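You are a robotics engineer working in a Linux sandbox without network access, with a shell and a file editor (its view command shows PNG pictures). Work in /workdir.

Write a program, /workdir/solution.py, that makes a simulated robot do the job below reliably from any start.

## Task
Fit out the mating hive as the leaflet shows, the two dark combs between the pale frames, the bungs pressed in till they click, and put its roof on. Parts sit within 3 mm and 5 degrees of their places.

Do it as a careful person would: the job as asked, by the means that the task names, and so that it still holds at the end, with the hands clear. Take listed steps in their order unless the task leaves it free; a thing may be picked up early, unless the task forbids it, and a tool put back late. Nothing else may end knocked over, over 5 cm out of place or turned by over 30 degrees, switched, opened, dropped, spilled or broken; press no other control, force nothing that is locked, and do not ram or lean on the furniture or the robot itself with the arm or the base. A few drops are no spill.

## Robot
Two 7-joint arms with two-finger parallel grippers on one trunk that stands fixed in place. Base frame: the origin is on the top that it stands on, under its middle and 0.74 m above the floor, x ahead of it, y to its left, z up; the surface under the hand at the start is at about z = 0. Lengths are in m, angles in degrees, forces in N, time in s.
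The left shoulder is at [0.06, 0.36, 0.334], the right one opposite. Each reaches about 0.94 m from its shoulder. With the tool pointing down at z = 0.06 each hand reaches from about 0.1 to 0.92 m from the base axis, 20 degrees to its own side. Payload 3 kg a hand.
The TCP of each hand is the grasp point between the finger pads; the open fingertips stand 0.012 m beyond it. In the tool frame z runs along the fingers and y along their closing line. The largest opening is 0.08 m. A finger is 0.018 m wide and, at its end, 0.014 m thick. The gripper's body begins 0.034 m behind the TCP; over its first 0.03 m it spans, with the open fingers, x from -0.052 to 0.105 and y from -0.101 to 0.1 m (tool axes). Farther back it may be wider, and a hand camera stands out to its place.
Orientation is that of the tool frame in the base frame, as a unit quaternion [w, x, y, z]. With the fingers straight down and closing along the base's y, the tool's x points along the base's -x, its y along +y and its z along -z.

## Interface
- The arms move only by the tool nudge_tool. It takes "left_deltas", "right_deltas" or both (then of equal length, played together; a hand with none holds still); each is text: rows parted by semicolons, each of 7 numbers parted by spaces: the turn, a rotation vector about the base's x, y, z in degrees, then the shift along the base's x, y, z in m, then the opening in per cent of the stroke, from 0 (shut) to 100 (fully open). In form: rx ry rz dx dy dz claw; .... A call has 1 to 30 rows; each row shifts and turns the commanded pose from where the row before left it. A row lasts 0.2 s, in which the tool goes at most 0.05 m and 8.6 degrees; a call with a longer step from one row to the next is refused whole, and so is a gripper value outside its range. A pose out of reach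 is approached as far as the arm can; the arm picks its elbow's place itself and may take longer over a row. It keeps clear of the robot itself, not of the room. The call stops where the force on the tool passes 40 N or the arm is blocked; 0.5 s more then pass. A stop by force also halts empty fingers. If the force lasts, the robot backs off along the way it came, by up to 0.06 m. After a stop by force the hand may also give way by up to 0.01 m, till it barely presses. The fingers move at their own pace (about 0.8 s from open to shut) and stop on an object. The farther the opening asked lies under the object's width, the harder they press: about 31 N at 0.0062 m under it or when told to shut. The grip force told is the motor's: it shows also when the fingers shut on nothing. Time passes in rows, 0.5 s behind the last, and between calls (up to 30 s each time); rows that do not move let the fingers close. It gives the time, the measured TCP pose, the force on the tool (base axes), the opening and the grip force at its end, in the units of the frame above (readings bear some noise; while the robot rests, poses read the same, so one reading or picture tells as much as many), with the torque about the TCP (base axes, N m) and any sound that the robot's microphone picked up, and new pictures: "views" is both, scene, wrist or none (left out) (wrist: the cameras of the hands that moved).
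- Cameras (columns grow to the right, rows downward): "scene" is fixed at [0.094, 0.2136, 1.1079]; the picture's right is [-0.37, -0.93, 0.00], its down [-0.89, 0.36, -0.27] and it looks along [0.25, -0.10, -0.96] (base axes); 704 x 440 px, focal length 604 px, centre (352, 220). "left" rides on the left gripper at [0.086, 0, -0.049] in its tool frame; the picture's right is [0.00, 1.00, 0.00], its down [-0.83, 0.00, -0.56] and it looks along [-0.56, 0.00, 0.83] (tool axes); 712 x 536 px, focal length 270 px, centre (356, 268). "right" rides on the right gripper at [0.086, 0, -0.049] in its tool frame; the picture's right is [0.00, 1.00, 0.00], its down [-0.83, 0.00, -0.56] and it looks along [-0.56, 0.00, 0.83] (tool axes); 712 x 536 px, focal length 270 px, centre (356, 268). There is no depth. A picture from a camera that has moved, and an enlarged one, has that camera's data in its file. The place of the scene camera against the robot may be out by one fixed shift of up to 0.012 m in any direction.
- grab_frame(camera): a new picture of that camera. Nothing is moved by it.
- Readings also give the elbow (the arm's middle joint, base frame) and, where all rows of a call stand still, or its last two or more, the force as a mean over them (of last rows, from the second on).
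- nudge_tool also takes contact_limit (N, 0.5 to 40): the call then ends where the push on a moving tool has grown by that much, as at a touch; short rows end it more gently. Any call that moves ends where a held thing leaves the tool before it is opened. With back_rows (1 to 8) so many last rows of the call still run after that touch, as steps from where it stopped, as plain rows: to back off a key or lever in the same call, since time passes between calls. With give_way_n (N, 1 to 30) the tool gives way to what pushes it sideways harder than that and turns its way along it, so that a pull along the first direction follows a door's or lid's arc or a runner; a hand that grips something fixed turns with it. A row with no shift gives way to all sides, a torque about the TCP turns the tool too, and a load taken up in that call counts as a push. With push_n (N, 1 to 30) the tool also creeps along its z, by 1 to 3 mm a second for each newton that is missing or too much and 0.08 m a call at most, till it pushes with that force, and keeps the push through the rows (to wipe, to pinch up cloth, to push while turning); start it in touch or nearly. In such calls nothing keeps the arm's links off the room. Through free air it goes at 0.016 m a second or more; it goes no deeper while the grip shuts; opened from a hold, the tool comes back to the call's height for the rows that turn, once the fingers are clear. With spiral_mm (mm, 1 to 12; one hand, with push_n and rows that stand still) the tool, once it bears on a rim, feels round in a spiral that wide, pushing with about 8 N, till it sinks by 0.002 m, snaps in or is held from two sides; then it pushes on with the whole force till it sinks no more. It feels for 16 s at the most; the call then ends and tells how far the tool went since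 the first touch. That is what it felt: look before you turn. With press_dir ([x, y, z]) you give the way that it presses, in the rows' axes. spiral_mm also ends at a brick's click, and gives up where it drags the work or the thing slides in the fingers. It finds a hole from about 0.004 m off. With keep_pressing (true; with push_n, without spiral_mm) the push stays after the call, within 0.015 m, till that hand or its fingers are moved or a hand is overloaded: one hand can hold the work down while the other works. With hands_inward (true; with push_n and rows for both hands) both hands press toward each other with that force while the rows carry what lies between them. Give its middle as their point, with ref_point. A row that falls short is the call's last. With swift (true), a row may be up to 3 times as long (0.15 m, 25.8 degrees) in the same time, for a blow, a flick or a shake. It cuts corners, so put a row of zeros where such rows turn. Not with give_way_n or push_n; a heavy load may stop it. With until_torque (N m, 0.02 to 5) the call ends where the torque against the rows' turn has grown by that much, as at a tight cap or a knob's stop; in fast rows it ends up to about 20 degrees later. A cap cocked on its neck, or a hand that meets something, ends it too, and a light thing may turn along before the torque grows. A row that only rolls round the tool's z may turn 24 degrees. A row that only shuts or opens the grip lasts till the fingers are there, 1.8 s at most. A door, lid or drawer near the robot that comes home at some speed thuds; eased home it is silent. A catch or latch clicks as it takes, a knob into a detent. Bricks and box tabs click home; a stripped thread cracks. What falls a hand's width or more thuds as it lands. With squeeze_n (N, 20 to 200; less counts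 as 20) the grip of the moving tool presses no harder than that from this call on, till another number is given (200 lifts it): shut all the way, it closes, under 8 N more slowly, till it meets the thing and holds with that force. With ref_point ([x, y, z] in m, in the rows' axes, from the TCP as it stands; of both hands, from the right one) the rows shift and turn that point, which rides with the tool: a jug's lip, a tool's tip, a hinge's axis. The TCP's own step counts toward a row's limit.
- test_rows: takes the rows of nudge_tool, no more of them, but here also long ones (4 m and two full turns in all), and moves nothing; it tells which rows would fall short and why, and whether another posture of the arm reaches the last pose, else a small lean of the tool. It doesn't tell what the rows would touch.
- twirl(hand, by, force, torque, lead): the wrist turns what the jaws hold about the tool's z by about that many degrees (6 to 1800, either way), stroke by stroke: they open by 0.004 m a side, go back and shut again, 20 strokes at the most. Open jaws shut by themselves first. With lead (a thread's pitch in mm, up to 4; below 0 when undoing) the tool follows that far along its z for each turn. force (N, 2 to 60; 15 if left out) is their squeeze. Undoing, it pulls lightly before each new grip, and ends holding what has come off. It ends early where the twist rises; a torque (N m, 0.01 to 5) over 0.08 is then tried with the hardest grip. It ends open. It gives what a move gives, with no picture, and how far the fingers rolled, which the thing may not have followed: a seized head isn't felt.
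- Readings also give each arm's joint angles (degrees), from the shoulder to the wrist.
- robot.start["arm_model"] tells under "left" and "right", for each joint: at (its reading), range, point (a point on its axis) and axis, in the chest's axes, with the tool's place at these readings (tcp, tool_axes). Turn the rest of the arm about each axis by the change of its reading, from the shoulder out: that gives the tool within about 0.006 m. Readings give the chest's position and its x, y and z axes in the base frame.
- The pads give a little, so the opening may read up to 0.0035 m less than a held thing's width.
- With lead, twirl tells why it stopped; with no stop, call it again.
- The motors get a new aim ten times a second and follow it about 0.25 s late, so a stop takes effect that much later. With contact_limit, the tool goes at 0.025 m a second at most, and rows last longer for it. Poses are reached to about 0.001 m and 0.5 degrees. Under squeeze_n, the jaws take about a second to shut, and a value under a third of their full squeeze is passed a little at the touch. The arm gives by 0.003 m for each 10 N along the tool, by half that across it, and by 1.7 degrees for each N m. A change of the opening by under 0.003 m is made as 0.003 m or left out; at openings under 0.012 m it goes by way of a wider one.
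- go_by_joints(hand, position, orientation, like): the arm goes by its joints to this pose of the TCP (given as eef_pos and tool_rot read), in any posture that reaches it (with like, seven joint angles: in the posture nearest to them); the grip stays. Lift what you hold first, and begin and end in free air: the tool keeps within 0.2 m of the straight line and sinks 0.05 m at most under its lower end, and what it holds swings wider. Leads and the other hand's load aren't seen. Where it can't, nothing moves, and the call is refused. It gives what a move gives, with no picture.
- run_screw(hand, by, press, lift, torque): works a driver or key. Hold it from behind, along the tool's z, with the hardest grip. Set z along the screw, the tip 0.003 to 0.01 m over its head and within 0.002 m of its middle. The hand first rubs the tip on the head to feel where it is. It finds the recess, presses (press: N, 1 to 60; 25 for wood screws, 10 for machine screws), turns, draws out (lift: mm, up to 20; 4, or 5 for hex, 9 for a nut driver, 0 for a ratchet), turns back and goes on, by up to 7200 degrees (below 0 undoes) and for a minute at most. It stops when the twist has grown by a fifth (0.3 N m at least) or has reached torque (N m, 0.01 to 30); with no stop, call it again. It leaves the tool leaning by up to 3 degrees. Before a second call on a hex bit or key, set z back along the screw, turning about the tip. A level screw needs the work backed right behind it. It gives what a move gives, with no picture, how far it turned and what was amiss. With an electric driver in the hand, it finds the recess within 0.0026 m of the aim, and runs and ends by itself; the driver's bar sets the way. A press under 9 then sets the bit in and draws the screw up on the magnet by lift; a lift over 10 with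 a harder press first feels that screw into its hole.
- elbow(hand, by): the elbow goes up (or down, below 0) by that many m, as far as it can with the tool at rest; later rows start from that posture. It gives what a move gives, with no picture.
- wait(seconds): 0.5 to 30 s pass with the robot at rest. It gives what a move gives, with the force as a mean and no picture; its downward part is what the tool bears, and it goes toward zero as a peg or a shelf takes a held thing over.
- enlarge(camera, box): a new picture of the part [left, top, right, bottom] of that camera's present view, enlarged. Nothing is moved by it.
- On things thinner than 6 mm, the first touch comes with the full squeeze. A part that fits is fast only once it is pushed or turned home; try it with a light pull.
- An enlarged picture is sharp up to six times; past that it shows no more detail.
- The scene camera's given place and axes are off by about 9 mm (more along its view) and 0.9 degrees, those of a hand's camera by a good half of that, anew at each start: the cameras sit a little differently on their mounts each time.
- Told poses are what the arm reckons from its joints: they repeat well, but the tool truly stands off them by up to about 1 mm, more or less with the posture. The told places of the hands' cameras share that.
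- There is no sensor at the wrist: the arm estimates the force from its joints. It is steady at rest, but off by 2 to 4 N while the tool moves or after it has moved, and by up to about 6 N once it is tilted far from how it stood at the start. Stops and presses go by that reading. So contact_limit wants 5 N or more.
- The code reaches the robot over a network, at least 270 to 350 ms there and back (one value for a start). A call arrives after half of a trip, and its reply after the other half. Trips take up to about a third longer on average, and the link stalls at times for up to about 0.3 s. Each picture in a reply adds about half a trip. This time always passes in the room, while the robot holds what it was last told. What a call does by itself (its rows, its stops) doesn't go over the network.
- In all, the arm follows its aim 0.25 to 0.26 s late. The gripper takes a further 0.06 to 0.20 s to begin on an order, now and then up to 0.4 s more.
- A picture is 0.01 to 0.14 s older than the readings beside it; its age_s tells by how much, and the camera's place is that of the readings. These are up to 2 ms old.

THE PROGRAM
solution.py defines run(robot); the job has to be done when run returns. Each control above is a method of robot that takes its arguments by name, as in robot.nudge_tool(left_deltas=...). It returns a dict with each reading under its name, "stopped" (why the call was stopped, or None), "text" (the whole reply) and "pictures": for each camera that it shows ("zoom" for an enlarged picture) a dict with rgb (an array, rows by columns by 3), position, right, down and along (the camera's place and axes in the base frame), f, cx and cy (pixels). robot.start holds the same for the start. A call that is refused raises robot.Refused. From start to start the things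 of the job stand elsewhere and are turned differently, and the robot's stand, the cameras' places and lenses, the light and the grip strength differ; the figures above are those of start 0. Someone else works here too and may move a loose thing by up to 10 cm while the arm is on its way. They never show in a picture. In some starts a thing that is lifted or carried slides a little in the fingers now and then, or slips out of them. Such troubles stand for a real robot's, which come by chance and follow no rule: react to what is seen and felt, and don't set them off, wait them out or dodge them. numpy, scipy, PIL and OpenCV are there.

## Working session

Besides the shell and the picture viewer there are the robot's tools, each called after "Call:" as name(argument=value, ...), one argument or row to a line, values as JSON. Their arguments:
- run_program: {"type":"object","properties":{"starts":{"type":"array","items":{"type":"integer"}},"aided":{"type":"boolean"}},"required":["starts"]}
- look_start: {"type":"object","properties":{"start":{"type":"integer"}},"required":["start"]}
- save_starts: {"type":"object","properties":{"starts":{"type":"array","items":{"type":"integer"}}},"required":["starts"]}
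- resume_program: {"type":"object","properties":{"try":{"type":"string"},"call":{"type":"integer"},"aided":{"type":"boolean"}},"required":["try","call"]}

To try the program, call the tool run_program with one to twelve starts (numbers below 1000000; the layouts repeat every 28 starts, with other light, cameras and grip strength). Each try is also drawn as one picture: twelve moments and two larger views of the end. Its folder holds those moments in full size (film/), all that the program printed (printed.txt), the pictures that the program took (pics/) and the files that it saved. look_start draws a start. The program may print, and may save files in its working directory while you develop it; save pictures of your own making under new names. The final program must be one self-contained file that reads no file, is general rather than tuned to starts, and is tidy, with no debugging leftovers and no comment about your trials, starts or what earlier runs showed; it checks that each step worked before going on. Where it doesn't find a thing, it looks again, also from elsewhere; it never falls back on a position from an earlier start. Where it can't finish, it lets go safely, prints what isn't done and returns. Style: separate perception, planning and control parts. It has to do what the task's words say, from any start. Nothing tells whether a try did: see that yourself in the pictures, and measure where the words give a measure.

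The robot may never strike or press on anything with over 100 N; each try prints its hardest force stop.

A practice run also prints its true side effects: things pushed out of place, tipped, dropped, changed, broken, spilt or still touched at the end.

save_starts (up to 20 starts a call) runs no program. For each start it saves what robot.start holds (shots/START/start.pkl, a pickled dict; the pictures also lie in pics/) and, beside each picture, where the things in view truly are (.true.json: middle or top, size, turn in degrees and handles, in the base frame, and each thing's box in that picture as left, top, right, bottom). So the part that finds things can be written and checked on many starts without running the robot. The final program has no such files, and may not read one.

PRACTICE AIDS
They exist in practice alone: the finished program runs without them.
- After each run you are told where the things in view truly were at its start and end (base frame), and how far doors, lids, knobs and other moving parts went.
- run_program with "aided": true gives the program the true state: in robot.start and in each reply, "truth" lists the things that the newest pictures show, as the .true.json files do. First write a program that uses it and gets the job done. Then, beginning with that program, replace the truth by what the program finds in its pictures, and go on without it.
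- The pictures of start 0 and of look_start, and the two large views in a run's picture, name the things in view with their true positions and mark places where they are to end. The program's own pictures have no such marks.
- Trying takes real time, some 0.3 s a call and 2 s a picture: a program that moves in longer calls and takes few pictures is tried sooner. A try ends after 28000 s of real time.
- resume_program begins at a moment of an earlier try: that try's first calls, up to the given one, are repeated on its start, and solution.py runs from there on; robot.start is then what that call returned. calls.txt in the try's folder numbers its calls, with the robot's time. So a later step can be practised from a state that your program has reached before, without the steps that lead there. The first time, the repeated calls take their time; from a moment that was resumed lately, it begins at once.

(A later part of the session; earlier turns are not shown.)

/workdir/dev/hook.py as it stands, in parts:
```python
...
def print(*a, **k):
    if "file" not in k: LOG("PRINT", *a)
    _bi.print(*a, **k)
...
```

View /tmp/m.jpg

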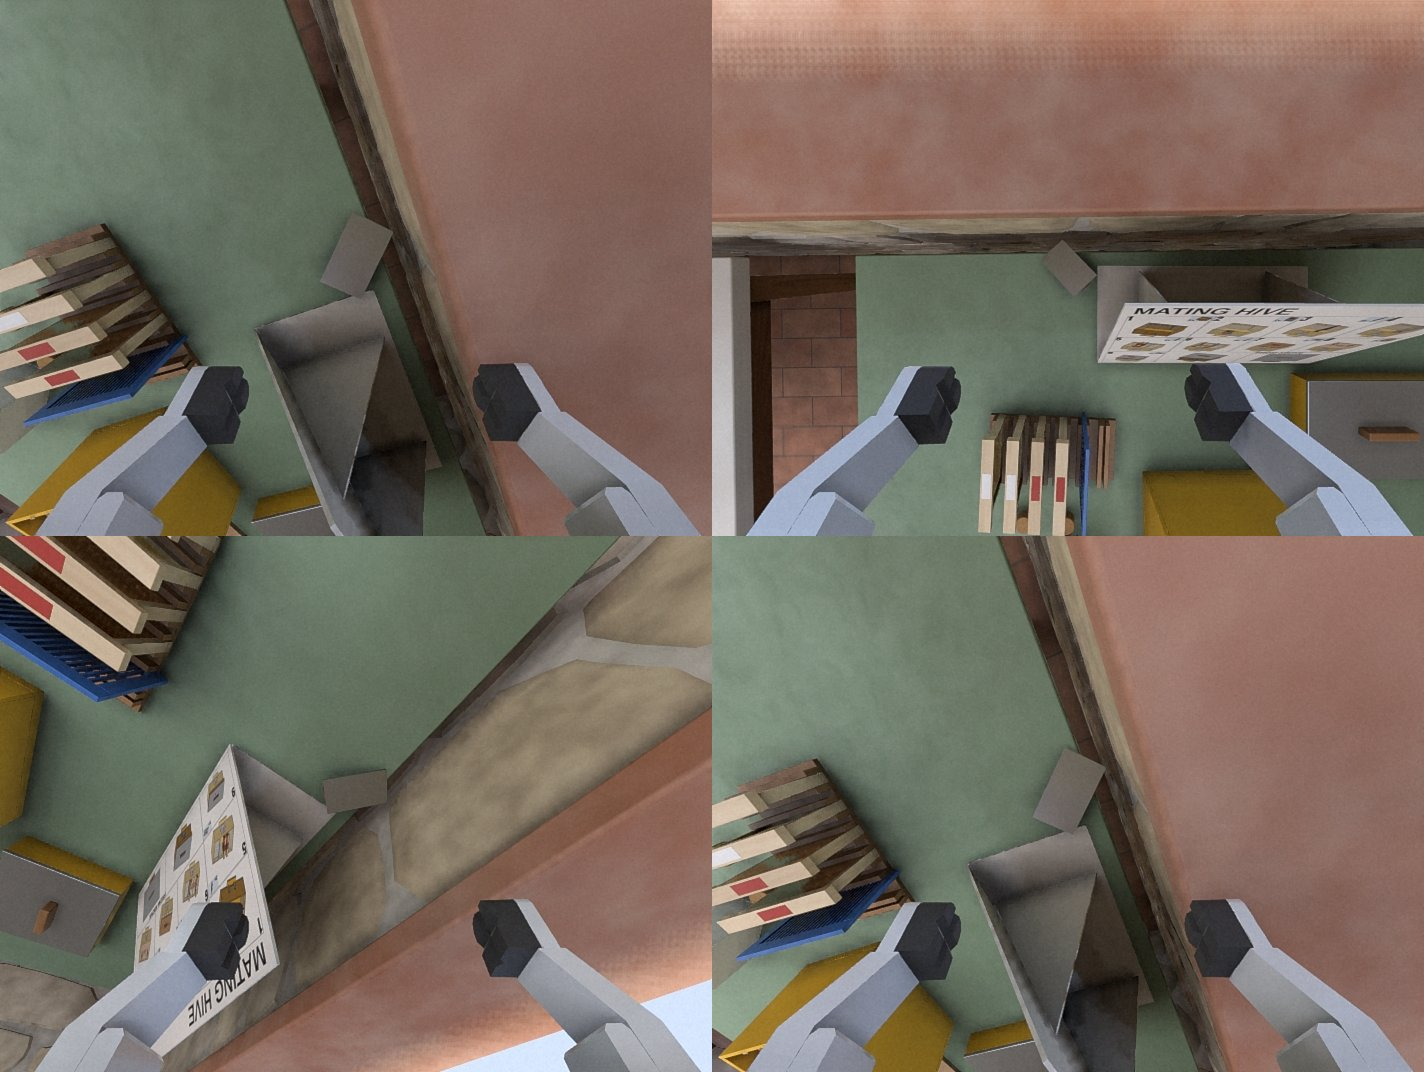

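```bash
cd /workdir && cmp solution.py runs/045_start282/solution.py && echo "identical to the tested file"; grep -n -i -E "trial|debug|todo|layout|practice|inject|pickle|open\(|truth|earlier (run|tr)|start [0-9]" solution.py; grep -n "print(" solution.py; grep -n "^# [A-Z]" solution.py | head -12; python3 -c "import solution; print(callable(solution.run))"; pgrep -fa "fake.py|t274"
```

```text
identical to the tested file
947:        trials = best + width * sigma * random.standard_normal((500, 6))
948:        trials[0] = best
949:        scores = -0.01 * ((trials / sigma) ** 2).sum(1) * sum(len(j) for j in jacobians) / 6
953:            index = np.clip(np.rint(trials @ jacobian.T / t.STEP).astype(int) + t.reach, 0, 2 * t.reach)
955:        best, width = trials[scores.argmax()], width * 0.5
2796:                print(f"{part.name}: {trouble}")
2800:                print(f"{part.name}: {trouble}")
2812:                print(f"{hand.name} hand: {trouble}")
2820:            print(f"Stopped: {trouble!r}")
2824:        print(f"Not done: {', '.join(undone)}." if undone else "The hive is fitted out.")
40:# Geometry
225:# The things of the job
227:# Every shape is drawn in mm as it stands in the finished hive: origin under its middle,
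721:# Perception
724:# Mean and spread of each material's colour: log red / green, log blue / green and log
1356:# Planning
2193:# Control
True
```

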